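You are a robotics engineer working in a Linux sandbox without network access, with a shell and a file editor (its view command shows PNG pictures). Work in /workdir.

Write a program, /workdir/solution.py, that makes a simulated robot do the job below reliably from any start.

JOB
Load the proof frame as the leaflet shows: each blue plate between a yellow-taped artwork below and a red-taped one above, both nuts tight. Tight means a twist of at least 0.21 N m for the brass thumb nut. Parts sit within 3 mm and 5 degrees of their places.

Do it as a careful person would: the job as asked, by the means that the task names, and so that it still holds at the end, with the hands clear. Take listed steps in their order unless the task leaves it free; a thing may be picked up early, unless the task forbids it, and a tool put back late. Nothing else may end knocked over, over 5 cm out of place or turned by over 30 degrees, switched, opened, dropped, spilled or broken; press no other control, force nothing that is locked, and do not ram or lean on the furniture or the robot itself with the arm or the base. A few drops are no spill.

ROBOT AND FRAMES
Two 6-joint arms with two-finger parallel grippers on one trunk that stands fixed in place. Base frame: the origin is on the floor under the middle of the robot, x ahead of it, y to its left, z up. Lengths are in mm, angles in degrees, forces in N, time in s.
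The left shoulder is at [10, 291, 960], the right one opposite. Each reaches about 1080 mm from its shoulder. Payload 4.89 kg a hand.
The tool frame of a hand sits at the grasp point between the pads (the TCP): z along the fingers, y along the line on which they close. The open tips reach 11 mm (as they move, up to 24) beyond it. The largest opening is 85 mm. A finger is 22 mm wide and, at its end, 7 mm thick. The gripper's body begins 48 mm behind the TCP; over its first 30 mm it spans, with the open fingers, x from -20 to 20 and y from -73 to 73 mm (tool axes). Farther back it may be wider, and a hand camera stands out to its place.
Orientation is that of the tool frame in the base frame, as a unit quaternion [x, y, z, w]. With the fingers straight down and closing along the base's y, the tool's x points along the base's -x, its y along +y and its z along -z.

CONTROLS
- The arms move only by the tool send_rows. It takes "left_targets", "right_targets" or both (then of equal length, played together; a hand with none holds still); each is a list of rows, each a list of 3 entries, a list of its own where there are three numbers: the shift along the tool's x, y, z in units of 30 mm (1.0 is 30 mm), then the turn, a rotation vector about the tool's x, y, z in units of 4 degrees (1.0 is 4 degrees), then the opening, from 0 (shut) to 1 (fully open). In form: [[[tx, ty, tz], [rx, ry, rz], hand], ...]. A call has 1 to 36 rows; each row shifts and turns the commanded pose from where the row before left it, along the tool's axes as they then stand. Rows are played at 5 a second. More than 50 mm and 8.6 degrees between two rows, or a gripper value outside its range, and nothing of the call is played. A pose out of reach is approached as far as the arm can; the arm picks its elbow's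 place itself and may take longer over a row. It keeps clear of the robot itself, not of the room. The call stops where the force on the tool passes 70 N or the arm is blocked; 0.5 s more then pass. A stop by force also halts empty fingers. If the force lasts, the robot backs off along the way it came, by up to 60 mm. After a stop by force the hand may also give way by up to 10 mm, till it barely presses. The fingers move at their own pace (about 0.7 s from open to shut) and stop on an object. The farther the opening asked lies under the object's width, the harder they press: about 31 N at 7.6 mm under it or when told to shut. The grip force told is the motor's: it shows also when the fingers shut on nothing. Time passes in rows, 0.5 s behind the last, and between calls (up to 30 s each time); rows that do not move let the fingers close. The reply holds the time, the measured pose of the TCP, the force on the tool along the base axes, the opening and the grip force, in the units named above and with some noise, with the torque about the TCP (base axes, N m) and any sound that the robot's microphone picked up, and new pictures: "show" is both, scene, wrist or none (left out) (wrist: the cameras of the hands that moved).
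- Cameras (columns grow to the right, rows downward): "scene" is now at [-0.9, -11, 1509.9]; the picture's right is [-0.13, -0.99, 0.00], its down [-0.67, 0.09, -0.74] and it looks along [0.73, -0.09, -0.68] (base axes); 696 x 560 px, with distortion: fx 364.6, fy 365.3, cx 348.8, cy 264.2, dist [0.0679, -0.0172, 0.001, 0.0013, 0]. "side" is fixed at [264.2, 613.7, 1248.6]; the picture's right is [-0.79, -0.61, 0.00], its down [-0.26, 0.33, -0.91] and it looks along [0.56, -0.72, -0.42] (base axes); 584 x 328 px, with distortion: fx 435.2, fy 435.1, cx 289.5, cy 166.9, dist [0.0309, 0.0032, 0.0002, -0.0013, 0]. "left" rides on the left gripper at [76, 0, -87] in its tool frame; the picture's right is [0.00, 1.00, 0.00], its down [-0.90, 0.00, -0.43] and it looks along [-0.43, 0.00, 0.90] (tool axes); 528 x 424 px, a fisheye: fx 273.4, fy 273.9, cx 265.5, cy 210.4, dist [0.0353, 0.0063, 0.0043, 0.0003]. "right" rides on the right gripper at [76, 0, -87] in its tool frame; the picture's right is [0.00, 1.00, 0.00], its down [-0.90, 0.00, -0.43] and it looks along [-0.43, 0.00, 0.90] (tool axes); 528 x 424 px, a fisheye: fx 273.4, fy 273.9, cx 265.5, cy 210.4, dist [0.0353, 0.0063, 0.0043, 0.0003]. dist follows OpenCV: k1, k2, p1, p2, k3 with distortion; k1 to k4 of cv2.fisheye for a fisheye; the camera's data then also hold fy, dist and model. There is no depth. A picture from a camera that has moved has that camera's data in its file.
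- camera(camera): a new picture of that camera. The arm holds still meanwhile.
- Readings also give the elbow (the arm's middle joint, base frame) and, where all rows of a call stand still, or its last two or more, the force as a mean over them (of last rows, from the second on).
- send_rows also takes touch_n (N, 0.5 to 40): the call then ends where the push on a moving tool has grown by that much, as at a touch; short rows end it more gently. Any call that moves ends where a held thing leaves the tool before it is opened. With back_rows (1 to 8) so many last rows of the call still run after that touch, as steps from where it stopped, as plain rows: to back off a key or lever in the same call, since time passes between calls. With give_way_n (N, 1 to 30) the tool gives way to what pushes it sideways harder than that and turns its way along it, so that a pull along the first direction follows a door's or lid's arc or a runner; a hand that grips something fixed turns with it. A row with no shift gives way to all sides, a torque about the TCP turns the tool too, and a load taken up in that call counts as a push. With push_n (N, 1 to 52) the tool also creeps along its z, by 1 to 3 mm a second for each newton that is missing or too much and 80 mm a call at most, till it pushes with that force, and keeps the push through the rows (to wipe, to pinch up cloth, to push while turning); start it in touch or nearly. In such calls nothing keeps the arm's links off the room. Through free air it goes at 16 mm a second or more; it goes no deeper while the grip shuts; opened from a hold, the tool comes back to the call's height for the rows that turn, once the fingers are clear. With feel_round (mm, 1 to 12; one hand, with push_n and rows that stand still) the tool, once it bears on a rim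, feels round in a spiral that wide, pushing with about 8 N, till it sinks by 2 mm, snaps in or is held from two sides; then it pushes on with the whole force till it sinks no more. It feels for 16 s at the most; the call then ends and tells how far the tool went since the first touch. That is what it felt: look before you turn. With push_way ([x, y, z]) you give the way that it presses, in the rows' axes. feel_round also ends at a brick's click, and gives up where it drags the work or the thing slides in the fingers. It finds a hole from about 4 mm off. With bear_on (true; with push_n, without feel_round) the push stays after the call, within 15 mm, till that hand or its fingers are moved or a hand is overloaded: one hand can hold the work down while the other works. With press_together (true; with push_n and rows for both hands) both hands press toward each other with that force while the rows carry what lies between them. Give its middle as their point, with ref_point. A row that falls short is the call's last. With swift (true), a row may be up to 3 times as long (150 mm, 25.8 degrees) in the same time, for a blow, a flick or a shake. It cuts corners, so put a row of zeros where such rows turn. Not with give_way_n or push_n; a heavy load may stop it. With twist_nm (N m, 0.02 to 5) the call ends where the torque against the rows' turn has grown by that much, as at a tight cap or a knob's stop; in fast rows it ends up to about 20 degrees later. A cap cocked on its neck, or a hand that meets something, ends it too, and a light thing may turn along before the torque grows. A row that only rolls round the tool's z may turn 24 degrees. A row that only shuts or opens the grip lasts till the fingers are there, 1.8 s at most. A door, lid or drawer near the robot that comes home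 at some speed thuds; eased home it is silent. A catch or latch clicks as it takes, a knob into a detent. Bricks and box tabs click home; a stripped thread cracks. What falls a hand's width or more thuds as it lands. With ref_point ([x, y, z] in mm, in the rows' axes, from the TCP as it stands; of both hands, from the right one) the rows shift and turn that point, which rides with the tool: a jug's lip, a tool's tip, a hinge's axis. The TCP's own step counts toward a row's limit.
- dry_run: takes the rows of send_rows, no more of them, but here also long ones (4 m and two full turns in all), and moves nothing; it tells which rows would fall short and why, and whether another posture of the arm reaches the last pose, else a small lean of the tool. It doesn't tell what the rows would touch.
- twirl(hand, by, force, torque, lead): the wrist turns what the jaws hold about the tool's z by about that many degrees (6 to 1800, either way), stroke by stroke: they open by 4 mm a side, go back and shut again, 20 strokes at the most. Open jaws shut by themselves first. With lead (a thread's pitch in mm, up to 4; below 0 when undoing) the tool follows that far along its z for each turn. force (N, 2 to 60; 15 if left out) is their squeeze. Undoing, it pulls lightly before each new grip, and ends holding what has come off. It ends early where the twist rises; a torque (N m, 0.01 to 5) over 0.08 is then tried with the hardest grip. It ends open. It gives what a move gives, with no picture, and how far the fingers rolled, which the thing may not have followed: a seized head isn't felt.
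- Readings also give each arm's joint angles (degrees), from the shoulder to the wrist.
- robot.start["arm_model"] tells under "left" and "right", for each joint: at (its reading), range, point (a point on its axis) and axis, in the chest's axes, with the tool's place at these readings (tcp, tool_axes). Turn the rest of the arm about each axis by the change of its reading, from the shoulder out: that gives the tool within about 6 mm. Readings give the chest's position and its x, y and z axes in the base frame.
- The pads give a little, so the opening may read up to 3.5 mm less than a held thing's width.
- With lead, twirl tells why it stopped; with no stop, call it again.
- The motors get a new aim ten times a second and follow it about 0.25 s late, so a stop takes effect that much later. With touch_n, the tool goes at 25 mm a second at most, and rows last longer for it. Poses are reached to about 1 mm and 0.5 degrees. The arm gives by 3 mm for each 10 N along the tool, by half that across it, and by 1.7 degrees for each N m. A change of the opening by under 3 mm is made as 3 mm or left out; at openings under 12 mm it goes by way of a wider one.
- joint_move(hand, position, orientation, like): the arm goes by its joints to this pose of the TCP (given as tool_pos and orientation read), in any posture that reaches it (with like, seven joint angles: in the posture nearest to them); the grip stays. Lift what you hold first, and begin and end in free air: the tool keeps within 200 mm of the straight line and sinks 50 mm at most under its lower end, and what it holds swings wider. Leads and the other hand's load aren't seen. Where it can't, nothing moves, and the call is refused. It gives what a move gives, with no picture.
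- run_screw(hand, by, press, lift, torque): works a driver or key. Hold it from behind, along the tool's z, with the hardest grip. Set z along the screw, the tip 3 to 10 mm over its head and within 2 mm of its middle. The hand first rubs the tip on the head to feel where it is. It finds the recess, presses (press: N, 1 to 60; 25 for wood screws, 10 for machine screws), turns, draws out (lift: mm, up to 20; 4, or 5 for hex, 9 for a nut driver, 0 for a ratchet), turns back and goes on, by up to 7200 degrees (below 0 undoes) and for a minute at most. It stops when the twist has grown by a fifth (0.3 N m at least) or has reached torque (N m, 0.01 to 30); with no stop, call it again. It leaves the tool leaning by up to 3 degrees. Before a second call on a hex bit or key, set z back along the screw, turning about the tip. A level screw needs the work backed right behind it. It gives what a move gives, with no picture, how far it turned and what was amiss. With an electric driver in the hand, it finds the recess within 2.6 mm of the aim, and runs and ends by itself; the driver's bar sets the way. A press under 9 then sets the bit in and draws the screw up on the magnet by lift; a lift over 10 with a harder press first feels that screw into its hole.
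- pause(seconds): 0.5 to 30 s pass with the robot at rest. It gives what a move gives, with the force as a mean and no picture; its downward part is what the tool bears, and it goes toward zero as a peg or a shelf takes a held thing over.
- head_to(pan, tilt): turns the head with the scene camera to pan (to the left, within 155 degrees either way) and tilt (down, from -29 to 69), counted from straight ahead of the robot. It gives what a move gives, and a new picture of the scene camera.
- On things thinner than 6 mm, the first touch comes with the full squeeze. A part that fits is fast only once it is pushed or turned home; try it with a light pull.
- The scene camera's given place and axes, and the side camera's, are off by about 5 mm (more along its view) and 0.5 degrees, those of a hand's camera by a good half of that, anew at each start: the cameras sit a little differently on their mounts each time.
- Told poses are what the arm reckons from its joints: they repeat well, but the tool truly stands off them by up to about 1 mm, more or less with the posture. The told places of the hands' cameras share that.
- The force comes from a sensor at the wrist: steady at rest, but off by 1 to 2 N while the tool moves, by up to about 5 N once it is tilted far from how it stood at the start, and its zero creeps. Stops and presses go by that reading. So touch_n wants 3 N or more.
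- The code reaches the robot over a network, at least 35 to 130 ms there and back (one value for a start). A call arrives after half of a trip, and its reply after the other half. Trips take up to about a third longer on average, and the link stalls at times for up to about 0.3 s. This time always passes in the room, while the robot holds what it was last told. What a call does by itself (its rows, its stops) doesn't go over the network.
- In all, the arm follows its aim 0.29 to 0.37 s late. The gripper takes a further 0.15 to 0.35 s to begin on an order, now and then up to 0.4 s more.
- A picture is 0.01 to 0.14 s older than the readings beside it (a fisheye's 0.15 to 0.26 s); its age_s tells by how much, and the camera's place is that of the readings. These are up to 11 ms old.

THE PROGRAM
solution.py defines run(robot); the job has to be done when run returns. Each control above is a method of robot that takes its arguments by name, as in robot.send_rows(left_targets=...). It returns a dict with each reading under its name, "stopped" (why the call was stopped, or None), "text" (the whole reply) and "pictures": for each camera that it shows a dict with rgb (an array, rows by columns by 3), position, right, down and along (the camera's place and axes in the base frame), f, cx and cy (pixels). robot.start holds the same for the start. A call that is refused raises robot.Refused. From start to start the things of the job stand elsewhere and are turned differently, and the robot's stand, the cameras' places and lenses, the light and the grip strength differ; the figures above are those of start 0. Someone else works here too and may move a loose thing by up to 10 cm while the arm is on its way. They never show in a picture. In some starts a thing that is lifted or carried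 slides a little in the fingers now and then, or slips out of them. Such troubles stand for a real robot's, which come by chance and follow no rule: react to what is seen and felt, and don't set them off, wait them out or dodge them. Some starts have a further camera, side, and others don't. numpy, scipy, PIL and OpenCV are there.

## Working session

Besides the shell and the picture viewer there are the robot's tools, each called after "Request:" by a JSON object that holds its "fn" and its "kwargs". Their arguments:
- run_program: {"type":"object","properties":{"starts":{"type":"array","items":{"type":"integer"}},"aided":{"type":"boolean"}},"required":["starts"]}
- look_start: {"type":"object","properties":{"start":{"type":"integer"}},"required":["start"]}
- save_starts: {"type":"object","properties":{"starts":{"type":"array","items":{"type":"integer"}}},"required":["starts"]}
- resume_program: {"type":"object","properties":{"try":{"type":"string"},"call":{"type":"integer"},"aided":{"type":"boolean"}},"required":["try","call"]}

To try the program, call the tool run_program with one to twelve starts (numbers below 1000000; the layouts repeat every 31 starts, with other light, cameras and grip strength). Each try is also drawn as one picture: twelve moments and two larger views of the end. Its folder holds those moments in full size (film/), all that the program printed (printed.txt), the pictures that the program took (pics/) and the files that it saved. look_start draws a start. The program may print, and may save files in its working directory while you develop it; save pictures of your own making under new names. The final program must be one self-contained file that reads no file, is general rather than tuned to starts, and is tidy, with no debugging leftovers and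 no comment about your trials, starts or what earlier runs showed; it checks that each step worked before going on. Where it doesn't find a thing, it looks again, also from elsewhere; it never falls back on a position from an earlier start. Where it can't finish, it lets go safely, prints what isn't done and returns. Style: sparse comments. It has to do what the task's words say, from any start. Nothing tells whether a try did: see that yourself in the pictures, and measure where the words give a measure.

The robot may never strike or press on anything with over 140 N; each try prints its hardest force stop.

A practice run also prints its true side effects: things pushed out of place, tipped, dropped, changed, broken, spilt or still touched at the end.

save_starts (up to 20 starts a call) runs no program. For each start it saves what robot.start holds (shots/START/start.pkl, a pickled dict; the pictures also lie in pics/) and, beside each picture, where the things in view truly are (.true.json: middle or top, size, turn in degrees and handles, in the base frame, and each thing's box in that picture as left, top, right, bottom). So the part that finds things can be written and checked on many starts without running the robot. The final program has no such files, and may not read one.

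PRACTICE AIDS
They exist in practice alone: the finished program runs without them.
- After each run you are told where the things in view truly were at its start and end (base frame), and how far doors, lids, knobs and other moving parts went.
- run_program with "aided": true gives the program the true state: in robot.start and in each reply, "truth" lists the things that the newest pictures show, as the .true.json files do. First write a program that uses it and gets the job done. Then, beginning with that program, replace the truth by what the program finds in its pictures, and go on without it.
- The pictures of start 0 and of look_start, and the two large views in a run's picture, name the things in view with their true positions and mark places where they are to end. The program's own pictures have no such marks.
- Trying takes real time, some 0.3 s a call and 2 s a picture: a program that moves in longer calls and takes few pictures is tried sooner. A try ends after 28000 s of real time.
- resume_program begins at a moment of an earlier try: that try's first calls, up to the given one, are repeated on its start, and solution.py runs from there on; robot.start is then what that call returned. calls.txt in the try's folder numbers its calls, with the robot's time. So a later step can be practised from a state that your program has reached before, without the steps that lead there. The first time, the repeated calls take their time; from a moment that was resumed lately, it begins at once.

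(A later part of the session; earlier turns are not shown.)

View /workdir/tmp/a.png

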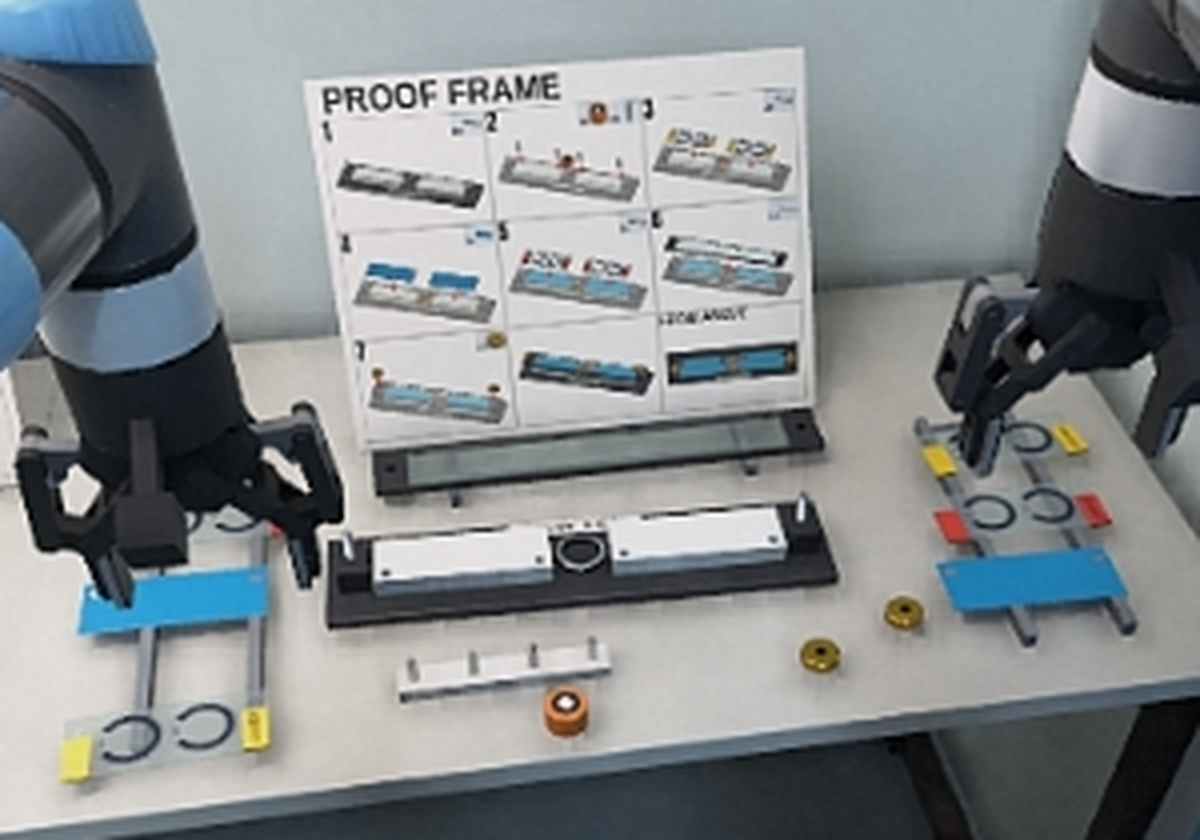

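View /workdir/tmp/b.png

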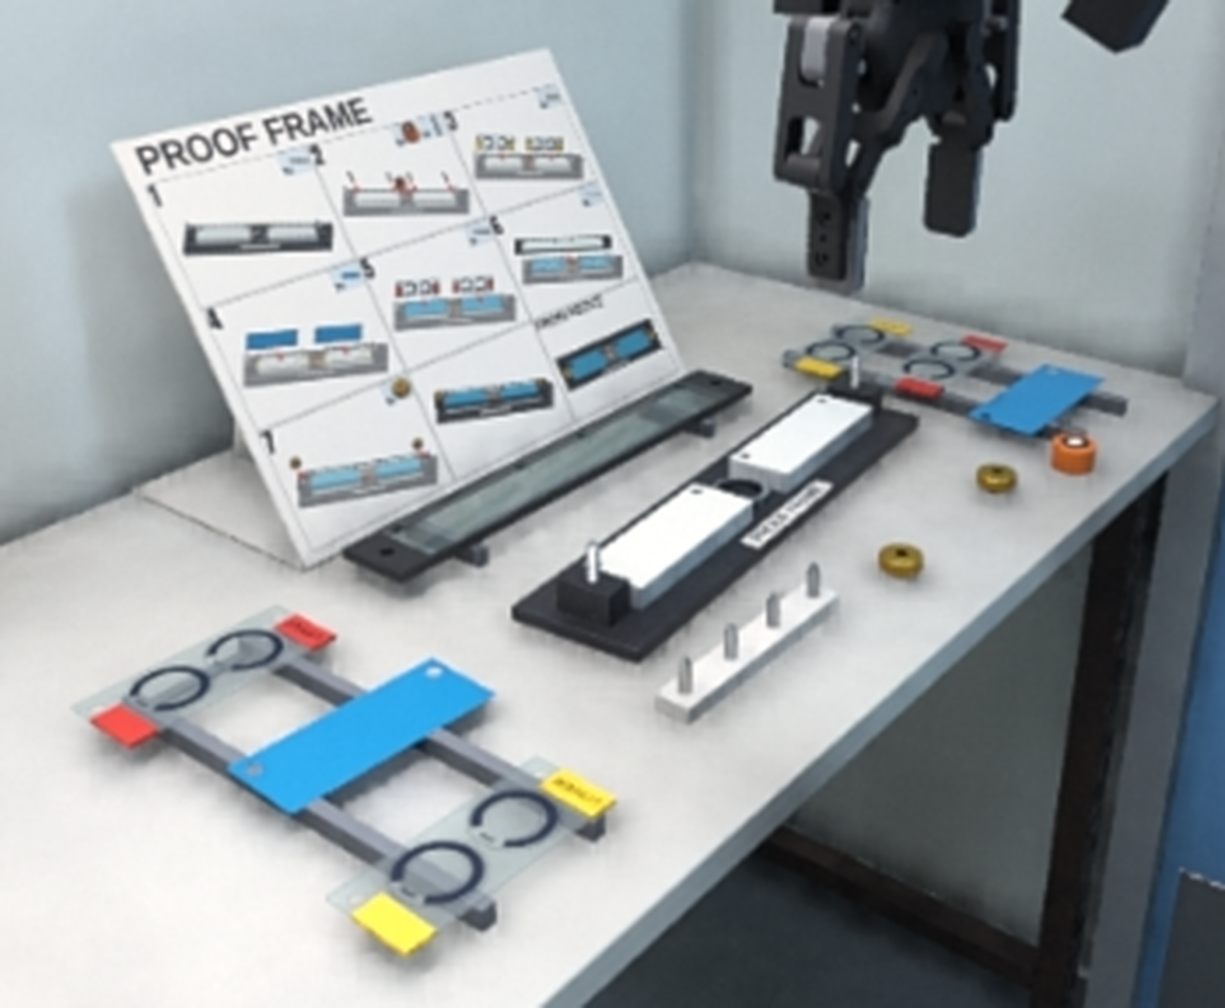

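```bash
cd /workdir; cat > truth.py <<'E'
import json,pickle
def things(s):
    T={}
    for c in ['scene','left','right','side']:
        try: d=json.load(open(f'shots/{s}/pics/000_{c}.true.json'))
        except: continue
        for t in d['things']:
            T[(t['name'],tuple(t['centre']))]=t
    return [T[k] for k in sorted(T)]
E
python3 - <<'E'
from truth import *
import numpy as np, cv2
for s in range(4,16):
    print('start',s)
    for t in things(s):
        if 'pin' in t['name']: continue
        print('   ',t['name'][:12],t['centre'],t['yaw'],t['tilt'],t['foot_top_z'])
    print('    pins',[t['centre'] for t in things(s) if 'pin' in t['name']])
def proj(p,P):
    R=np.array([p['right'],p['down'],p['along']]); c=(P-p['position'])@R.T
    uv,_=cv2.projectPoints(c.reshape(-1,1,3),np.zeros(3),np.zeros(3),np.array([[p['f'],0,p['cx']],[0,p['fy'],p['cy']],[0,0,1]]),np.array(p['dist'],float))
    return uv.reshape(-1,2)
ims=[]
for s in range(16):
    st=pickle.load(open(f'shots/{s}/start.pkl','rb')); p=st['pictures']['scene']
    X,Y=np.meshgrid(np.arange(1100,580,-1.6),np.arange(400,-650,-1.6),indexing='ij')
    uv=proj(p,np.stack([X.ravel(),Y.ravel(),np.full(X.size,755.)],1)).astype(np.float32)
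    im=cv2.remap(p['rgb'],uv[:,0].reshape(X.shape),uv[:,1].reshape(X.shape),cv2.INTER_CUBIC)
    cv2.putText(im,str(s),(5,25),0,0.9,(255,0,0),2)
    ims.append(im)
for k in range(2):
    a=np.vstack([np.hstack(ims[k*8+i*2:k*8+i*2+2]) for i in range(4)])
    cv2.imwrite(f'tmp/ov{k}.png',a[...,::-1])
E
```

```text
start 4
    brass thumb  [658.0, -302.0, 747.0] -96.0 0 [740.0, 755.0]
    brass thumb  [664.0, -221.0, 747.0] -79.0 0 [740.0, 755.0]
    clear pressu [940.0, -150.0, 758.0] -90.0 0 [754.0, 762.0]
    orange light [665.0, -157.0, 750.0] -125.0 0 [740.0, 761.0]
    proof frame  [814.0, -143.0, 771.0] -85.0 0 [740.0, 801.0]
    red-taped up [790.0, -505.0, 755.0] -88.0 0 [754.0, 757.0]
    red-taped up [1005.0, 149.0, 741.0] -105.0 0 [740.0, 743.0]
    small blue t [683.0, -499.0, 754.0] -89.0 0 [754.0, 755.0]
    small blue t [792.0, 202.0, 754.0] -93.0 0 [754.0, 755.0]
    yellow-taped [709.0, 174.0, 755.0] -90.0 0 [754.0, 757.0]
    yellow-taped [905.0, -485.0, 755.0] -90.0 0 [754.0, 757.0]
    pins [[700.0, -108.0, 757.0], [700.0, -63.0, 757.0], [700.0, -18.0, 757.0], [700.0, 27.0, 757.0]]
start 5
    brass thumb  [689.0, -224.0, 747.0] -144.0 0 [740.0, 755.0]
    brass thumb  [690.0, -317.0, 747.0] -166.0 0 [740.0, 755.0]
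    clear pressu [940.0, -200.0, 758.0] -90.0 0 [754.0, 762.0]
    orange light [696.0, -405.0, 750.0] 39.0 0 [740.0, 761.0]
    proof frame  [819.0, -193.0, 771.0] -94.0 0 [740.0, 801.0]
    red-taped up [826.0, -516.0, 755.0] -86.0 0 [754.0, 757.0]
    red-taped up [907.0, 118.0, 755.0] -88.0 0 [754.0, 757.0]
    small blue t [710.0, -522.0, 754.0] -89.0 0 [754.0, 755.0]
    small blue t [799.0, 120.0, 754.0] -93.0 0 [754.0, 755.0]
    yellow-taped [698.0, 116.0, 755.0] -89.0 0 [754.0, 757.0]
    yellow-taped [909.0, -519.0, 755.0] -88.0 0 [754.0, 757.0]
    pins [[700.0, -158.0, 757.0], [700.0, -113.0, 757.0], [700.0, -68.0, 757.0], [700.0, -23.0, 757.0]]
start 6
    brass thumb  [725.0, -380.0, 747.0] 154.0 0 [740.0, 755.0]
    brass thumb  [772.0, -300.0, 747.0] 63.0 0 [740.0, 755.0]
    clear pressu [990.0, -200.0, 758.0] -90.0 0 [754.0, 762.0]
    orange light [769.0, -235.0, 750.0] -79.0 0 [740.0, 761.0]
    proof frame  [868.0, -230.0, 771.0] -91.0 0 [740.0, 801.0]
    red-taped up [880.0, -555.0, 755.0] -92.0 0 [754.0, 757.0]
    red-taped up [955.0, 135.0, 755.0] -90.0 0 [754.0, 757.0]
    small blue t [740.0, -551.0, 754.0] -92.0 0 [754.0, 755.0]
    small blue t [845.0, 75.0, 752.0] -95.0 9 [740.0, 764.0]
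    yellow-taped [744.0, 150.0, 755.0] -95.0 0 [754.0, 757.0]
    yellow-taped [955.0, -535.0, 755.0] -90.0 0 [754.0, 757.0]
    pins [[750.0, -158.0, 757.0], [750.0, -113.0, 757.0], [750.0, -68.0, 757.0], [750.0, -23.0, 757.0]]
start 7
    brass thumb  [704.0, -245.0, 747.0] -107.0 0 [740.0, 755.0]
    brass thumb  [707.0, -196.0, 747.0] -86.0 0 [740.0, 755.0]
    clear pressu [940.0, -150.0, 758.0] -90.0 0 [754.0, 762.0]
    orange light [683.0, -338.0, 750.0] 155.0 0 [740.0, 761.0]
    proof frame  [814.0, -168.0, 771.0] -86.0 0 [740.0, 801.0]
    red-taped up [805.0, -485.0, 755.0] -90.0 0 [754.0, 757.0]
    red-taped up [959.0, 202.0, 751.0] -91.0 19 [740.0, 762.0]
    small blue t [727.0, -499.0, 754.0] -92.0 0 [754.0, 755.0]
    small blue t [805.0, 185.0, 754.0] -90.0 0 [754.0, 755.0]
    yellow-taped [733.0, 172.0, 755.0] -90.0 0 [754.0, 757.0]
    yellow-taped [906.0, -469.0, 755.0] -93.0 0 [754.0, 757.0]
    pins [[700.0, -108.0, 757.0], [700.0, -63.0, 757.0], [700.0, -18.0, 757.0], [700.0, 27.0, 757.0]]
start 8
    brass thumb  [681.0, -168.0, 747.0] 124.0 0 [740.0, 755.0]
    brass thumb  [713.0, -360.0, 747.0] -24.0 0 [740.0, 755.0]
    clear pressu [940.0, -150.0, 758.0] -90.0 0 [754.0, 762.0]
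    orange light [700.0, 72.0, 750.0] -20.0 0 [740.0, 761.0]
    proof frame  [820.0, -142.0, 771.0] -92.0 0 [740.0, 801.0]
    red-taped up [813.0, -464.0, 755.0] -88.0 0 [754.0, 757.0]
    red-taped up [1017.0, 163.0, 741.0] -95.0 0 [740.0, 743.0]
    small blue t [696.0, -465.0, 754.0] -91.0 0 [754.0, 755.0]
    small blue t [829.0, 151.0, 754.0] -90.0 0 [754.0, 755.0]
    yellow-taped [695.0, 204.0, 755.0] -94.0 0 [754.0, 757.0]
    yellow-taped [929.0, -501.0, 755.0] -87.0 0 [754.0, 757.0]
    pins [[700.0, -108.0, 757.0], [700.0, -63.0, 757.0], [700.0, -18.0, 757.0], [700.0, 27.0, 757.0]]
start 9
    brass thumb  [714.0, -266.0, 747.0] -142.0 0 [740.0, 755.0]
    brass thumb  [747.0, -102.0, 747.0] 62.0 0 [740.0, 755.0]
    clear pressu [990.0, -100.0, 758.0] -90.0 0 [754.0, 762.0]
    orange light [767.0, -207.0, 750.0] 79.0 0 [740.0, 761.0]
    proof frame  [882.0, -67.0, 771.0] -90.0 0 [740.0, 801.0]
    red-taped up [856.0, -417.0, 755.0] -88.0 0 [754.0, 757.0]
    red-taped up [955.0, 235.0, 755.0] -90.0 0 [754.0, 757.0]
    small blue t [778.0, -452.0, 754.0] -91.0 0 [754.0, 755.0]
    small blue t [870.0, 252.0, 754.0] -88.0 0 [754.0, 755.0]
    yellow-taped [749.0, 254.0, 755.0] -88.0 0 [754.0, 757.0]
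    yellow-taped [937.0, -449.0, 755.0] -87.0 0 [754.0, 757.0]
    pins [[750.0, -58.0, 757.0], [750.0, -13.0, 757.0], [750.0, 32.0, 757.0], [750.0, 77.0, 757.0]]
start 10
    brass thumb  [704.0, -271.0, 747.0] 60.0 0 [740.0, 755.0]
    brass thumb  [719.0, -202.0, 747.0] 141.0 0 [740.0, 755.0]
    clear pressu [940.0, -150.0, 758.0] -90.0 0 [754.0, 762.0]
    orange light [658.0, -129.0, 750.0] -145.0 0 [740.0, 761.0]
    proof frame  [826.0, -182.0, 771.0] -86.0 0 [740.0, 801.0]
    red-taped up [805.0, -485.0, 755.0] -90.0 0 [754.0, 757.0]
    red-taped up [922.0, 163.0, 755.0] -89.0 0 [754.0, 757.0]
    small blue t [675.0, -503.0, 754.0] -93.0 0 [754.0, 755.0]
    small blue t [783.0, 169.0, 754.0] -95.0 0 [754.0, 755.0]
    yellow-taped [688.0, 167.0, 755.0] -88.0 0 [754.0, 757.0]
    yellow-taped [934.0, -501.0, 755.0] -89.0 0 [754.0, 757.0]
    pins [[700.0, -108.0, 757.0], [700.0, -63.0, 757.0], [700.0, -18.0, 757.0], [700.0, 27.0, 757.0]]
start 11
    brass thumb  [668.0, -412.0, 747.0] 158.0 0 [740.0, 755.0]
    brass thumb  [712.0, -330.0, 747.0] -94.0 0 [740.0, 755.0]
    clear pressu [940.0, -250.0, 758.0] -90.0 0 [754.0, 762.0]
    orange light [647.0, -332.0, 750.0] -5.0 0 [740.0, 761.0]
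    proof frame  [821.0, -279.0, 771.0] -94.0 0 [740.0, 801.0]
    red-taped up [860.0, -600.0, 755.0] -91.0 0 [754.0, 757.0]
    red-taped up [991.0, 59.0, 741.0] -92.0 0 [740.0, 743.0]
    small blue t [673.0, -561.0, 754.0] -101.0 0 [754.0, 755.0]
    small blue t [820.0, 70.0, 754.0] -88.0 0 [754.0, 755.0]
    yellow-taped [745.0, 67.0, 755.0] -88.0 0 [754.0, 757.0]
    yellow-taped [976.0, -563.0, 741.0] -90.0 0 [740.0, 743.0]
    pins [[700.0, -208.0, 757.0], [700.0, -163.0, 757.0], [700.0, -118.0, 757.0], [700.0, -73.0, 757.0]]
start 12
    brass thumb  [674.0, -326.0, 747.0] -87.0 0 [740.0, 755.0]
    brass thumb  [710.0, -246.0, 747.0] -129.0 0 [740.0, 755.0]
    clear pressu [940.0, -150.0, 758.0] -90.0 0 [754.0, 762.0]
    orange light [693.0, -179.0, 750.0] 123.0 0 [740.0, 761.0]
    proof frame  [833.0, -157.0, 771.0] -93.0 0 [740.0, 801.0]
    red-taped up [807.0, -501.0, 755.0] -96.0 0 [754.0, 757.0]
    red-taped up [904.0, 170.0, 755.0] -94.0 0 [754.0, 757.0]
    small blue t [676.0, -468.0, 754.0] -94.0 0 [754.0, 755.0]
    small blue t [817.0, 205.0, 754.0] -91.0 0 [754.0, 755.0]
    yellow-taped [673.0, 198.0, 755.0] -82.0 0 [754.0, 757.0]
    yellow-taped [908.0, -501.0, 755.0] -91.0 0 [754.0, 757.0]
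    pins [[700.0, -108.0, 757.0], [700.0, -63.0, 757.0], [700.0, -18.0, 757.0], [700.0, 27.0, 757.0]]
start 13
    brass thumb  [701.0, -163.0, 747.0] -46.0 0 [740.0, 755.0]
    brass thumb  [726.0, -380.0, 747.0] -96.0 0 [740.0, 755.0]
    clear pressu [940.0, -150.0, 758.0] -90.0 0 [754.0, 762.0]
    orange light [657.0, -237.0, 750.0] -58.0 0 [740.0, 761.0]
    proof frame  [823.0, -138.0, 771.0] -92.0 0 [740.0, 801.0]
    red-taped up [821.0, -497.0, 755.0] -90.0 0 [754.0, 757.0]
    red-taped up [893.0, 164.0, 755.0] -89.0 0 [754.0, 757.0]
    small blue t [691.0, -505.0, 754.0] -81.0 0 [754.0, 755.0]
    small blue t [811.0, 168.0, 754.0] -90.0 0 [754.0, 755.0]
    yellow-taped [689.0, 206.0, 755.0] -89.0 0 [754.0, 757.0]
    yellow-taped [926.0, -503.0, 755.0] -92.0 0 [754.0, 757.0]
    pins [[700.0, -108.0, 757.0], [700.0, -63.0, 757.0], [700.0, -18.0, 757.0], [700.0, 27.0, 757.0]]
start 14
    brass thumb  [682.0, -390.0, 747.0] 136.0 0 [740.0, 755.0]
    brass thumb  [739.0, -322.0, 747.0] 17.0 0 [740.0, 755.0]
    clear pressu [940.0, -200.0, 758.0] -90.0 0 [754.0, 762.0]
    orange light [656.0, -182.0, 750.0] -22.0 0 [740.0, 761.0]
    proof frame  [832.0, -174.0, 771.0] -93.0 0 [740.0, 801.0]
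    red-taped up [805.0, -535.0, 755.0] -90.0 0 [754.0, 757.0]
    red-taped up [905.0, 135.0, 755.0] -90.0 0 [754.0, 757.0]
    small blue t [667.0, -511.0, 754.0] -95.0 0 [754.0, 755.0]
    small blue t [824.0, 150.0, 754.0] -89.0 0 [754.0, 755.0]
    yellow-taped [671.0, 116.0, 755.0] -83.0 0 [754.0, 757.0]
    yellow-taped [880.0, -557.0, 755.0] -89.0 0 [754.0, 757.0]
    pins [[700.0, -158.0, 757.0], [700.0, -113.0, 757.0], [700.0, -68.0, 757.0], [700.0, -23.0, 757.0]]
start 15
    brass thumb  [671.0, -373.0, 747.0] -72.0 0 [740.0, 755.0]
    brass thumb  [687.0, -310.0, 747.0] -50.0 0 [740.0, 755.0]
    clear pressu [940.0, -250.0, 758.0] -90.0 0 [754.0, 762.0]
    orange light [669.0, -258.0, 750.0] -91.0 0 [740.0, 761.0]
    proof frame  [816.0, -275.0, 771.0] 93.0 0 [740.0, 801.0]
    red-taped up [792.0, -569.0, 755.0] -93.0 0 [754.0, 757.0]
    red-taped up [1001.0, 101.0, 741.0] -93.0 0 [740.0, 743.0]
    small blue t [689.0, -573.0, 754.0] -87.0 0 [754.0, 755.0]
    small blue t [818.0, 69.0, 754.0] -92.0 0 [754.0, 755.0]
    yellow-taped [726.0, 70.0, 755.0] -87.0 0 [754.0, 757.0]
    yellow-taped [1023.0, -567.0, 741.0] -72.0 0 [740.0, 743.0]
    pins [[700.0, -208.0, 757.0], [700.0, -163.0, 757.0], [700.0, -118.0, 757.0], [700.0, -73.0, 757.0]]
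```

View /workdir/tmp/ov0.png

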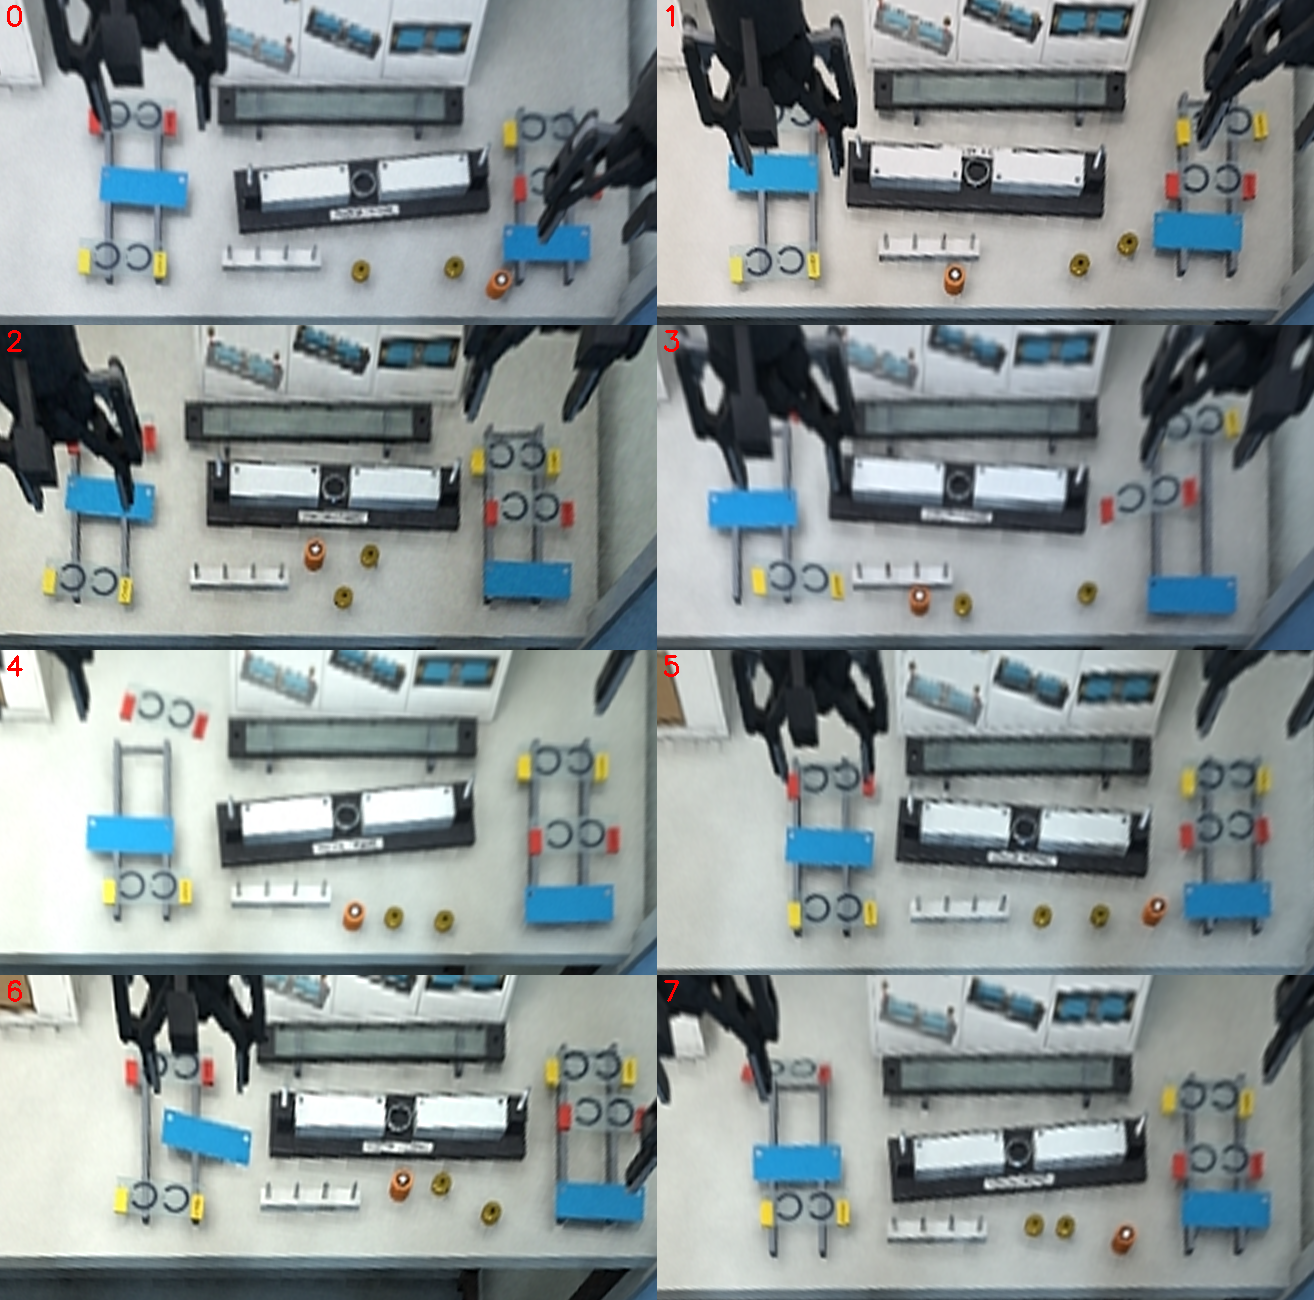

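View /workdir/tmp/ov1.png

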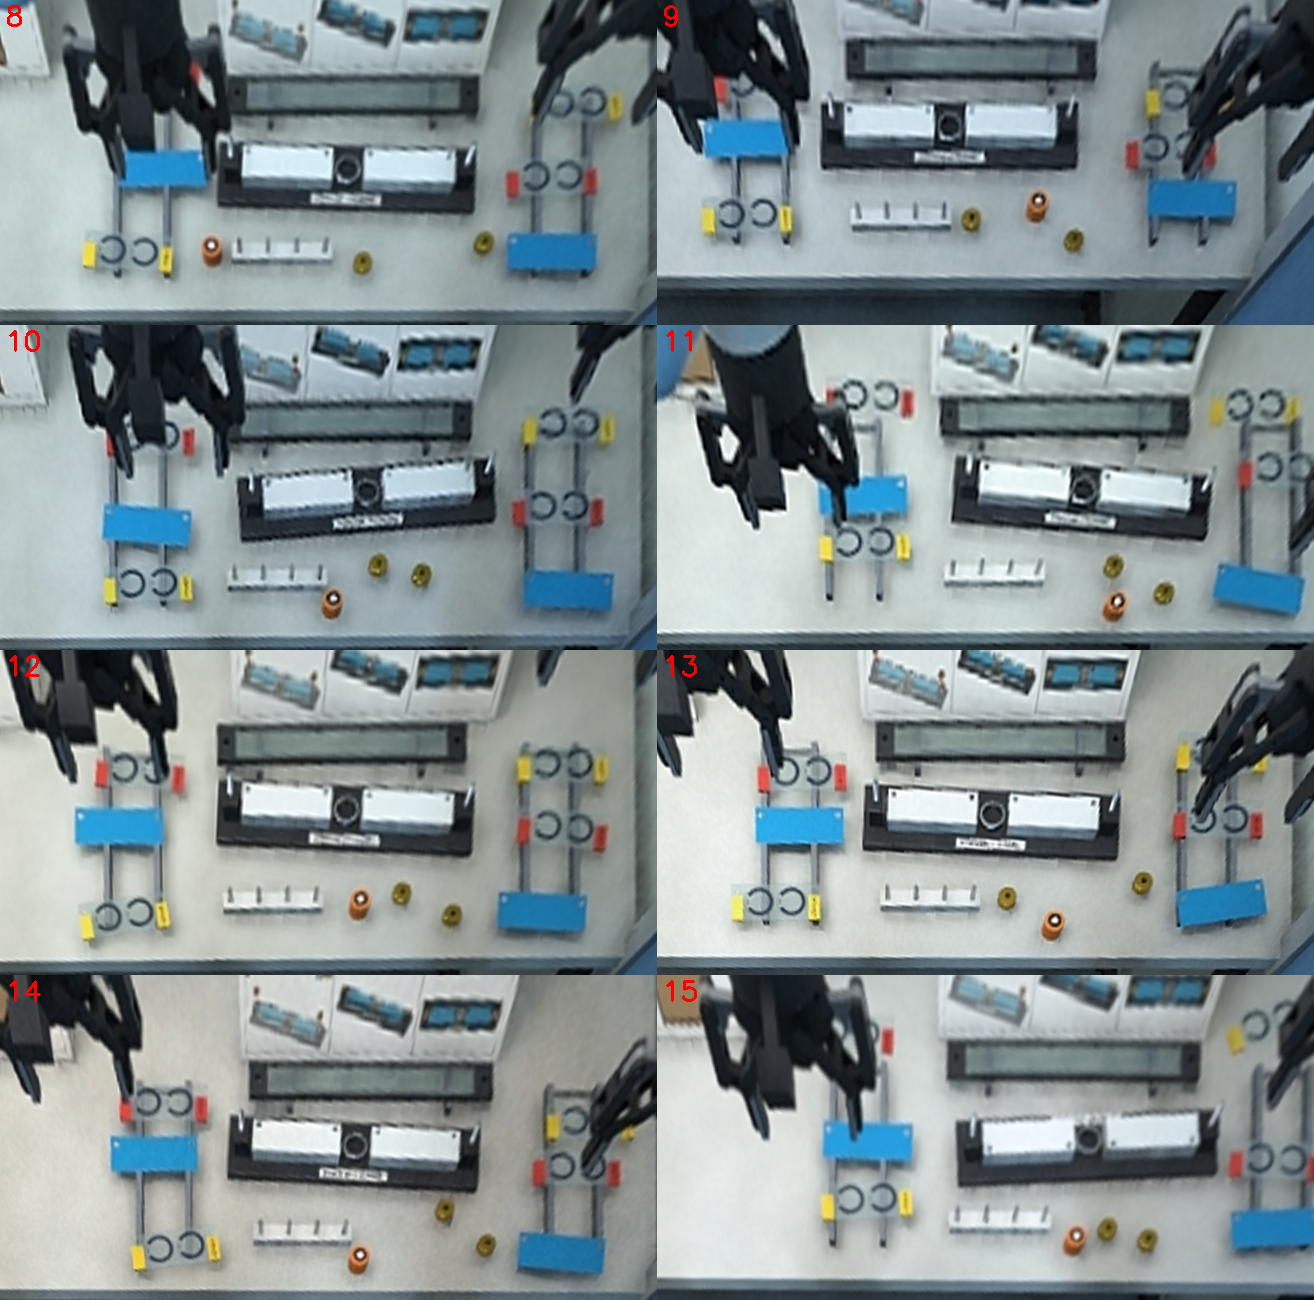

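```bash
cd /workdir; cat > lib0.py <<'E'
import numpy as np, cv2, pickle, time
from scipy.spatial.transform import Rotation as Rot

DOWN = np.diag([-1., 1., -1.])
def rz(d): return Rot.from_euler('z', d, degrees=True).as_matrix()
def ry(d): return Rot.from_euler('y', d, degrees=True).as_matrix()
def rx(d): return Rot.from_euler('x', d, degrees=True).as_matrix()

class Bot:
    def __init__(s, robot):
        s.r = robot; s.last = robot.start
        s.open = {h: min(1, robot.start[h + '_opening'] / 85) for h in ('left', 'right')}
        s.n = 0
    def pose(s, h):
        return np.array(s.last[h + '_tool_pos'], float), Rot.from_quat(s.last[h + '_orientation']).as_matrix()
    def rows(s, p0, R0, p1, R1, op, step=45, turn=8, n=1):
        rv = Rot.from_matrix(R0.T @ R1).as_rotvec(degrees=True)
        n = max(n, int(np.ceil(max(np.linalg.norm(p1 - p0) / step, np.linalg.norm(rv) / turn))))
        out = []; R = R0
        for i in range(n):
            out.append([list(R.T @ (p1 - p0) / n / 30), list(rv / n / 4), op])
            R = R @ Rot.from_rotvec(rv / n, degrees=True).as_matrix()
        return out
    def send(s, h, rows, **kw):
        for i in range(0, len(rows), 36):
            s.last = s.r.send_rows(**{h + '_targets': rows[i:i + 36]}, **kw)
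            if s.last['stopped']:
                print('STOP', s.last['stopped']); break
        return s.last
    def go(s, h, p=None, R=None, op=None, step=45, turn=8, n=1, tail=0, **kw):
        p0, R0 = s.pose(h)
        p = p0 if p is None else np.array(p, float); R = R0 if R is None else R
        if op is not None: s.open[h] = op / 85
        rows = s.rows(p0, R0, p, R, s.open[h], step, turn, n) + [[[0, 0, 0], [0, 0, 0], s.open[h]]] * tail
        r = s.send(h, rows, **kw)
        p1, R1 = s.pose(h)
        print('go', h, p.round(1), 'err', (p1 - p).round(1), np.round(Rot.from_matrix(R1 @ R.T).as_rotvec(degrees=True), 1), 'F', r[h + '_force'], 'M', r[h + '_moment'], 'op', r[h + '_opening'], r[h + '_gripper_force'], 't', r['clock'])
        return r
    def snap(s, cam, name=None):
        r = s.r.camera(camera=cam)
        p = r['pictures'][cam]
        s.n += 1
        if name:
            pickle.dump((p, r.get('truth'), {k: v for k, v in s.last.items() if k not in ('pictures', 'truth')}), open(name + '.pkl', 'wb'))
        return p
E
cat lib0.py > solution.py; cat >> solution.py <<'E'

def run(robot):
    b = Bot(robot)
    t=time.time()
    r=b.go('left', [600, 350, 1050], DOWN)
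    print(r['text'])
    b.go('right', [600, -500, 1050], DOWN)
    r=robot.camera(camera='scene'); print(r['text'], list(r))
    # leaflet
    for (y,z,x) in [(-150,1000,880),(-30,1000,960),(-150,1000,960),(-270,1000,960),(-30,900,930),(-150,900,930),(-270,900,930)]:
        b.go('right', [x, y, z], ry(-40) @ DOWN, tail=2)
        b.snap('right')
    b.go('right', [800, -187, 950], DOWN, tail=2); b.snap('right')
    for p in [(830,-187,840),(830,-280,840),(830,-90,840),(830,-370,840),(950,-300,840),(720,-40,820),(700,-185,800),(680,-400,810),(740,-485,810),(840,-495,810),(900,-485,810)]:
        b.go('right', p, DOWN, tail=2); b.snap('right')
    print(time.time()-t)
E
```

```text
(no output)
```

Request:
{"fn": "run_program", "kwargs": {"starts": [0], "aided": true}}

```text
start 0: the program ran to its end; ended at 44 s after 41 calls; force stops 0; side effects: none; picture: runs/003_start0/film.png
truly, at the start (base frame, mm): proof frame base middle [812.0, -187.0, 771.0], turned -85.0 degrees; yellow-taped lower artwork middle [696.0, 200.0, 755.0], turned -92.0 degrees; red-taped upper artwork middle [925.0, 184.0, 755.0], turned -91.0 degrees; small blue test plate middle [812.0, 167.0, 754.0], turned -94.0 degrees; register pin middle [700.0, 27.0, 757.0], turned -90.0 degrees; register pin middle [700.0, -18.0, 757.0], turned -90.0 degrees; yellow-taped lower artwork middle [908.0, -485.0, 755.0], turned -89.0 degrees; red-taped upper artwork middle [821.0, -502.0, 755.0], turned -88.0 degrees; small blue test plate middle [723.0, -485.0, 754.0], turned -90.0 degrees; register pin middle [700.0, -63.0, 757.0], turned -90.0 degrees; register pin middle [700.0, -108.0, 757.0], turned -90.0 degrees; orange light meter middle [658.0, -408.0, 750.0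], turned -165.0 degrees; clear pressure lid middle [940.0, -150.0, 758.0], turned -90.0 degrees; brass thumb nut middle [680.0, -185.0, 747.0], turned 160.0 degrees; brass thumb nut middle [686.0, -337.0, 747.0], turned -113.0 degrees
truly, at the end (base frame, mm): proof frame base middle [812.0, -187.0, 771.0], turned -85.0 degrees; yellow-taped lower artwork middle [696.0, 200.0, 755.0], turned -92.0 degrees; red-taped upper artwork middle [925.0, 184.0, 755.0], turned -91.0 degrees; small blue test plate middle [812.0, 167.0, 754.0], turned -94.0 degrees; register pin middle [700.0, 27.0, 757.0], turned -90.0 degrees; register pin middle [700.0, -18.0, 757.0], turned -90.0 degrees; yellow-taped lower artwork middle [908.0, -485.0, 755.0], turned -89.0 degrees; red-taped upper artwork middle [821.0, -502.0, 755.0], turned -88.0 degrees; small blue test plate middle [723.0, -485.0, 754.0], turned -90.0 degrees; register pin middle [700.0, -63.0, 757.0], turned -90.0 degrees; register pin middle [700.0, -108.0, 757.0], turned -90.0 degrees; orange light meter middle [658.0, -408.0, 750.0], turned -165.0 degrees; clear pressure lid middle [940.0, -150.0, 758.0], turned -90.0 degrees; brass thumb nut middle [680.0, -185.0, 747.0], turned 160.0 degrees; brass thumb nut middle [686.0, -337.0, 747.0], turned -113.0 degrees; proof frame leaflet middle [1086.0, -150.0, 873.0], turned -90.0 degrees
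[0.11, 0.3, 0.07] op 85.2 0.0 t 8.9
go right [ 960. -150. 1000.] err [-0.3 -0.8 -0.3] [-0.  -0.1  0.1] F [2.2, -0.9, 0.6] M [0.06, 0.28, 0.05] op 85.2 0.0 t 10.8
go right [ 960. -270. 1000.] err [ 0.1  0.  -0.1] [-0.  -0.1  0.1] F [2.4, -0.8, 0.9] M [0.05, 0.33, 0.03] op 85.2 0.0 t 12.7
go right [930. -30. 900.] err [0.6 1.  1. ] [ 0.1  0.  -0.3] F [2.1, -1.3, 1.0] M [0.1, 0.29, 0.07] op 85.2 0.0 t 15.1
go right [ 930. -150.  900.] err [ 0.  -0.4  0. ] [0.2 0.3 0.2] F [2.5, -0.7, 0.7] M [0.05, 0.33, 0.04] op 85.2 0.0 t 16.9
go right [ 930. -270.  900.] err [0.2 0.  0.2] [0.2 0.2 0.2] F [1.9, -0.6, 0.8] M [0.04, 0.26, 0.02] op 85.2 0.1 t 18.7
go right [ 800. -187.  950.] err [ 0.   1.4 -0.4] [-0.2 -0.2 -0.5] F [-0.2, -0.1, -0.3] M [0.02, -0.03, 0.0] op 85.2 0.1 t 20.9
go right [ 830. -187.  840.] err [ 0.2 -0.1 -1.3] [-0.2 -0.3  0. ] F [-0.1, 0.3, 0.3] M [-0.04, 0.0, 0.0] op 85.2 0.1 t 22.7
go right [ 830. -280.  840.] err [ 0.5 -0.1  0.4] [0.  0.2 0.1] F [-0.1, 0.2, 0.0] M [-0.02, 0.0, 0.0] op 85.2 0.0 t 24.5
go right [830. -90. 840.] err [-0.9  0.   0.4] [0.  0.2 0.1] F [-0.1, 0.6, -0.2] M [-0.08, -0.02, 0.01] op 85.2 0.1 t 26.7
go right [ 830. -370.  840.] err [-0.4 -0.7 -1.4] [ 0.2 -0.5  0.1] F [0.1, 0.3, -0.1] M [-0.03, 0.03, 0.0] op 85.2 0.1 t 29.3
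go right [ 950. -300.  840.] err [ 0.3  0.4 -0.1] [ 0.   0.2 -0.3] F [-0.1, -0.4, -0.1] M [0.05, -0.02, 0.0] op 85.2 0.1 t 31.3
go right [720. -40. 820.] err [-0.2 -1.  -0.6] [0.  0.2 0. ] F [0.1, 0.3, -0.3] M [-0.04, 0.01, 0.01] op 85.2 0.1 t 34.1
go right [ 700. -185.  800.] err [ 0.2 -0.3  0.3] [ 0.1 -0.5  0.1] F [-0.2, 0.8, 0.2] M [-0.12, -0.01, 0.0] op 85.2 0.2 t 36.2
go right [ 680. -400.  810.] err [0.5 0.1 0.4] [0.1 0.1 0.1] F [-0.6, 0.6, -0.3] M [-0.08, -0.07, 0.0] op 85.2 0.0 t 38.4
STOP stopped in row 4 (right hand): the arm was blocked (forearm on something outside); the commanded pose is now the measured one
go right [ 740. -485.  810.] err [-23.2  44.4   0.4] [0.2 0.2 0.2] F [0.3, -0.3, 0.0] M [0.04, 0.05, 0.0] op 85.2 0.1 t 40.6
STOP stopped in row 3 (right hand): the arm was blocked; the commanded pose is now the measured one
go right [ 840. -495.  810.] err [-72.5  55.7   2.2] [0.  0.2 1.5] F [-0.1, -0.2, 0.2] M [0.03, -0.02, 0.0] op 85.2 0.1 t 42.6
STOP stopped in row 3 (right hand): the arm was blocked; the commanded pose is now the measured one
go right [ 900. -485.  810.] err [-93.5  36.1   1.7] [-0.1  0.5  1.3] F [0.0, 0.1, 0.1] M [-0.02, 0.0, 0.0] op 85.2 0.0 t 43.8
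39.57506513595581
```

```bash
cd /workdir; ls runs/003_start0 runs/003_start0/*/; head -50 runs/003_start0/printed.txt; tail -12 runs/003_start0/calls.txt | cut -c1-400
```

```text
runs/003_start0:
calls.txt
film
film.png
pics
printed.txt
solution.py

runs/003_start0/film/:
00_0s.png
01_4s.png
02_4s.png
03_9s.png
04_15s.png
05_21s.png
06_21s.png
07_27s.png
08_34s.png
09_41s.png
10_41s.png
11_44s.png

runs/003_start0/pics/:
000_left.json
000_left.png
000_right.json
000_right.png
000_scene.json
000_scene.png
000_side.json
000_side.png
003_scene.json
003_scene.png
005_right.json
005_right.png
008_right.json
008_right.png
010_right.json
010_right.png
012_right.json
012_right.png
015_right.json
015_right.png
017_right.json
017_right.png
019_right.json
019_right.png
022_right.json
022_right.png
024_right.json
024_right.png
026_right.json
026_right.png
029_right.json
029_right.png
031_right.json
031_right.png
033_right.json
033_right.png
036_right.json
036_right.png
038_right.json
038_right.png
040_right.json
040_right.png
043_right.json
043_right.png
045_right.json
045_right.png
047_right.json
047_right.png
go left [ 600.  350. 1050.] err [0.2 0.4 0.2] [-0.2  0.   0. ] F [1.1, 0.4, 0.2] M [-0.05, 0.14, -0.01] op 85.2 0.1 t 2.1
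clock: 2.1
left_tool_pos: [600.2, 350.4, 1050.2]
left_orientation: [0.0, 1.0, -0.002, 0.0]
left_force: [1.1, 0.4, 0.2]
left_moment: [-0.05, 0.14, -0.01]
left_opening: 85.2
left_gripper_force: 0.1
left_joint angles: [-7.0, 6.2, 0.0, 97.1, 103.2, 89.8, -7.0]
left_elbow: [107.0, 419.0, 1382.0]
right_tool_pos: [498.3, -374.0, 1008.3]
right_orientation: [0.0, 1.0, 0.0, 0.0]
right_force: [0.2, -0.2, -0.4]
right_moment: [0.03, 0.04, 0.0]
right_opening: 85.2
right_gripper_force: 0.0
right_joint angles: [-11.8, -6.7, 0.0, 116.3, 109.6, 90.0, -11.8]
right_elbow: [12.9, -403.1, 1382.1]
left joints allow a turn about the tool's z of: [160.0, -180.0]
chest position: [0.1, 0.0, 960.1]
chest axes: [[1.0, 0.0001, -0.0001], [-0.0001, 1.0, 0.0], [0.0001, 0.0, 1.0]]
head pan, tilt: [-7.3, 42.7]
STOP stopped in row 4 (right hand): the arm was blocked; the commanded pose is now the measured one
go right [ 600. -500. 1050.] err [-18.8  25.2  -6.5] [0.2 0.2 0.1] F [-0.1, 0.3, -0.2] M [-0.04, -0.02, 0.0] op 85.2 0.1 t 3.7
taken ['stopped', 'text', 'taken', 'truth', 'pictures']
go right [ 880. -150. 1000.] err [-1.3  0.5 -1.7] [-0.   0.2  0.1] F [2.2, -1.3, 0.9] M [0.1, 0.3, 0.08] op 85.2 0.0 t 6.9
go right [ 960.  -30. 1000.] err [0.  0.2 0.9] [-0.  -0.1  0.1] F [2.2, -1.3, 1.0] M [0.11, 0.3, 0.07] op 85.2 0.0 t 8.9
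go right [ 960. -150. 1000.] err [-0.3 -0.8 -0.3] [-0.  -0.1  0.1] F [2.2, -0.9, 0.6] M [0.06, 0.28, 0.05] op 85.2 0.0 t 10.8
go right [ 960. -270. 1000.] err [ 0.1  0.  -0.1] [-0.  -0.1  0.1] F [2.4, -0.8, 0.9] M [0.05, 0.33, 0.03] op 85.2 0.0 t 12.7
go right [930. -30. 900.] err [0.6 1.  1. ] [ 0.1  0.  -0.3] F [2.1, -1.3, 1.0] M [0.1, 0.29, 0.07] op 85.2 0.0 t 15.1
go right [ 930. -150.  900.] err [ 0.  -0.4  0. ] [0.2 0.3 0.2] F [2.5, -0.7, 0.7] M [0.05, 0.33, 0.04] op 85.2 0.0 t 16.9
go right [ 930. -270.  900.] err [0.2 0.  0.2] [0.2 0.2 0.2] F [1.9, -0.6, 0.8] M [0.04, 0.26, 0.02] op 85.2 0.1 t 18.7
go right [ 800. -187.  950.] err [ 0.   1.4 -0.4] [-0.2 -0.2 -0.5] F [-0.2, -0.1, -0.3] M [0.02, -0.03, 0.0] op 85.2 0.1 t 20.9
go right [ 830. -187.  840.] err [ 0.2 -0.1 -1.3] [-0.2 -0.3  0. ] F [-0.1, 0.3, 0.3] M [-0.04, 0.0, 0.0] op 85.2 0.1 t 22.7
go right [ 830. -280.  840.] err [ 0.5 -0.1  0.4] [0.  0.2 0.1] F [-0.1, 0.2, 0.0] M [-0.02, 0.0, 0.0] op 85.2 0.0 t 24.5
go right [830. -90. 840.] err [-0.9  0.   0.4] [0.  0.2 0.1] F [-0.1, 0.6, -0.2] M [-0.08, -0.02, 0.01] op 85.2 0.1 t 26.7
go right [ 830. -370.  840.] err [-0.4 -0.7 -1.4] [ 0.2 -0.5  0.1] F [0.1, 0.3, -0.1] M [-0.03, 0.03, 0.0] op 85.2 0.1 t 29.3
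go right [ 950. -300.  840.] err [ 0.3  0.4 -0.1] [ 0.   0.2 -0.3] F [-0.1, -0.4, -0.1] M [0.05, -0.02, 0.0] op 85.2 0.1 t 31.3
go right [720. -40. 820.] err [-0.2 -1.  -0.6] [0.  0.2 0. ] F [0.1, 0.3, -0.3] M [-0.04, 0.01, 0.01] op 85.2 0.1 t 34.1
go right [ 700. -185.  800.] err [ 0.2 -0.3  0.3] [ 0.1 -0.5  0.1] F [-0.2, 0.8, 0.2] M [-0.12, -0.01, 0.0] op 85.2 0.2 t 36.2
go right [ 680. -400.  810.] err [0.5 0.1 0.4] [0.1 0.1 0.1] F [-0.6, 0.6, -0.3] M [-0.08, -0.07, 0.0] op 85.2 0.0 t 38.4
STOP stopped in row 4 (right hand): the arm was blocked (forearm on something outside); the commanded pose is now the measured one
go right [ 740. -485.  810.] err [-23.2  44.4   0.4] [0.2 0.2 0.2] F [0.3, -0.3, 0.0] M [0.04, 0.05, 0.0] op 85.2 0.1 t 40.6
STOP stopped in row 3 (right hand): the arm was blocked; the commanded pose is now the measured one
go right [ 840. -495.  810.] err [-72.5  55.7   2.2] [0.  0.2 1.5] F [-0.1, -0.2, 0.2] M [0.03, -0.02, 0.0] op 85.2 0.1 t 42.6
STOP stopped in row 3 (right hand): the arm was blocked; the commanded pose is now the measured one
go right [ 900. -485.  810.] err [-93.5  36.1   1.7] [-0.1  0.5  1.3] F [0.0, 0.1, 0.1] M [-0.02, 0.0, 0.0] op 85.2 0.0 t 43.8
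39.57506513595581
30 34.1 s send_rows
31 34.2 s camera
32 36.2 s send_rows
33 36.2 s camera
34 38.4 s send_rows
35 38.4 s camera
36 40.6 s send_rows
37 40.6 s camera
38 42.6 s send_rows
39 42.7 s camera
40 43.8 s send_rows
41 43.9 s camera
```

View /workdir/runs/003_start0/film.png

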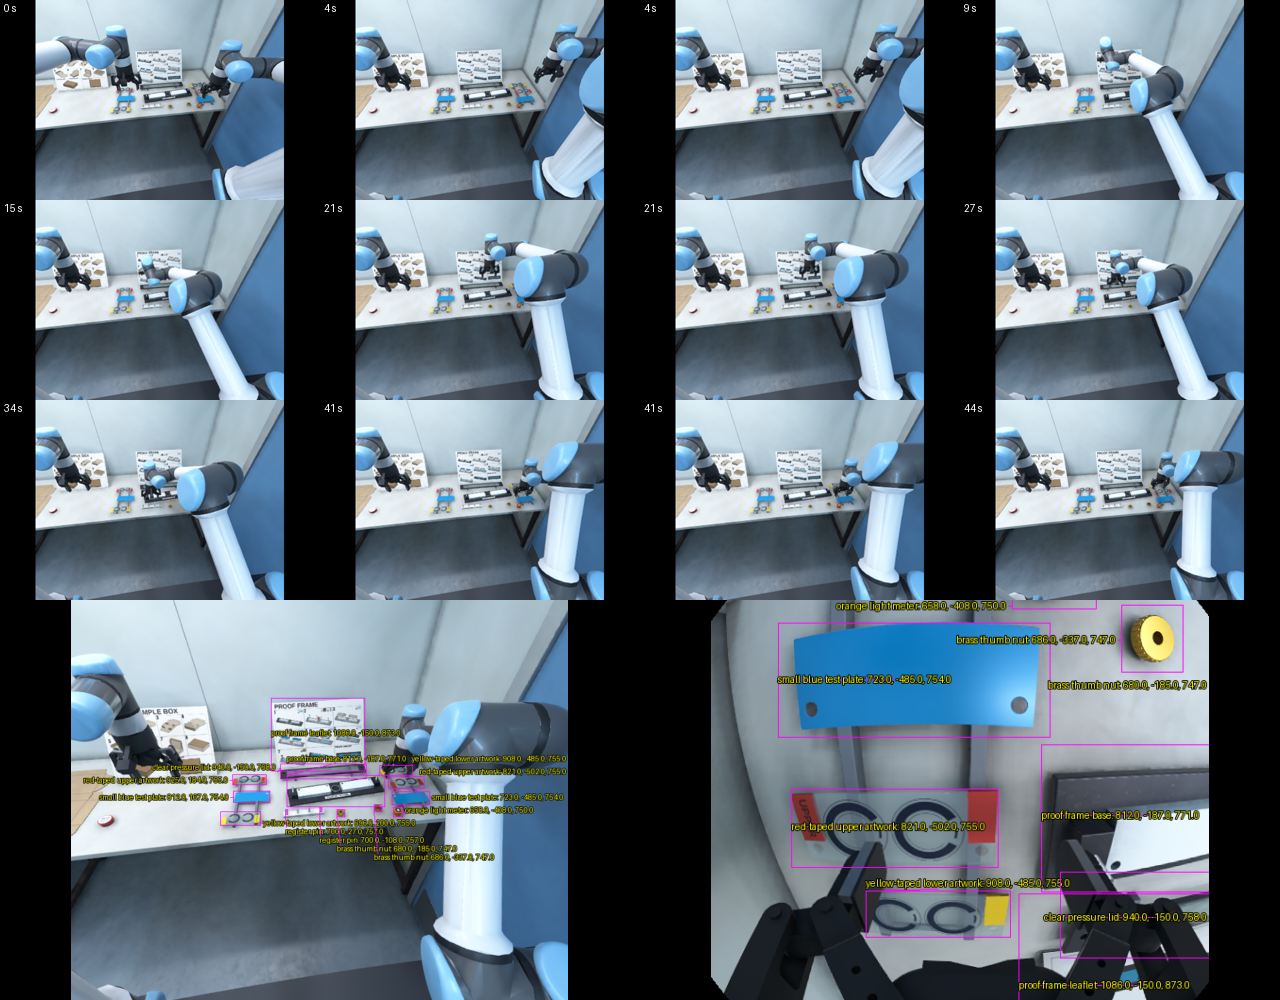

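```bash
cd /workdir; cat > mont.py <<'E'
import sys, numpy as np
from PIL import Image
out=sys.argv[1]; cols=int(sys.argv[2]); s=float(sys.argv[3]); rot=int(sys.argv[4]); fs=sys.argv[5:]
ims=[Image.open(f).convert('RGB').rotate(rot) for f in fs]
ims=[i.resize((int(i.width*s),int(i.height*s)),Image.LANCZOS) for i in ims]
w=max(i.width for i in ims); h=max(i.height for i in ims)
M=Image.new('RGB',(w*cols,h*((len(ims)+cols-1)//cols)))
for k,i in enumerate(ims): M.paste(i,((k%cols)*w,(k//cols)*h))
M.save(out)
E
P=runs/003_start0/pics; python3 mont.py tmp/a.png 2 1.6 180 $P/005_right.png $P/008_right.png $P/010_right.png $P/012_right.png;  python3 mont.py tmp/b.png 2 1.6 180 $P/015_right.png $P/017_right.png $P/019_right.png $P/022_right.png
```

```text
(no output)
```

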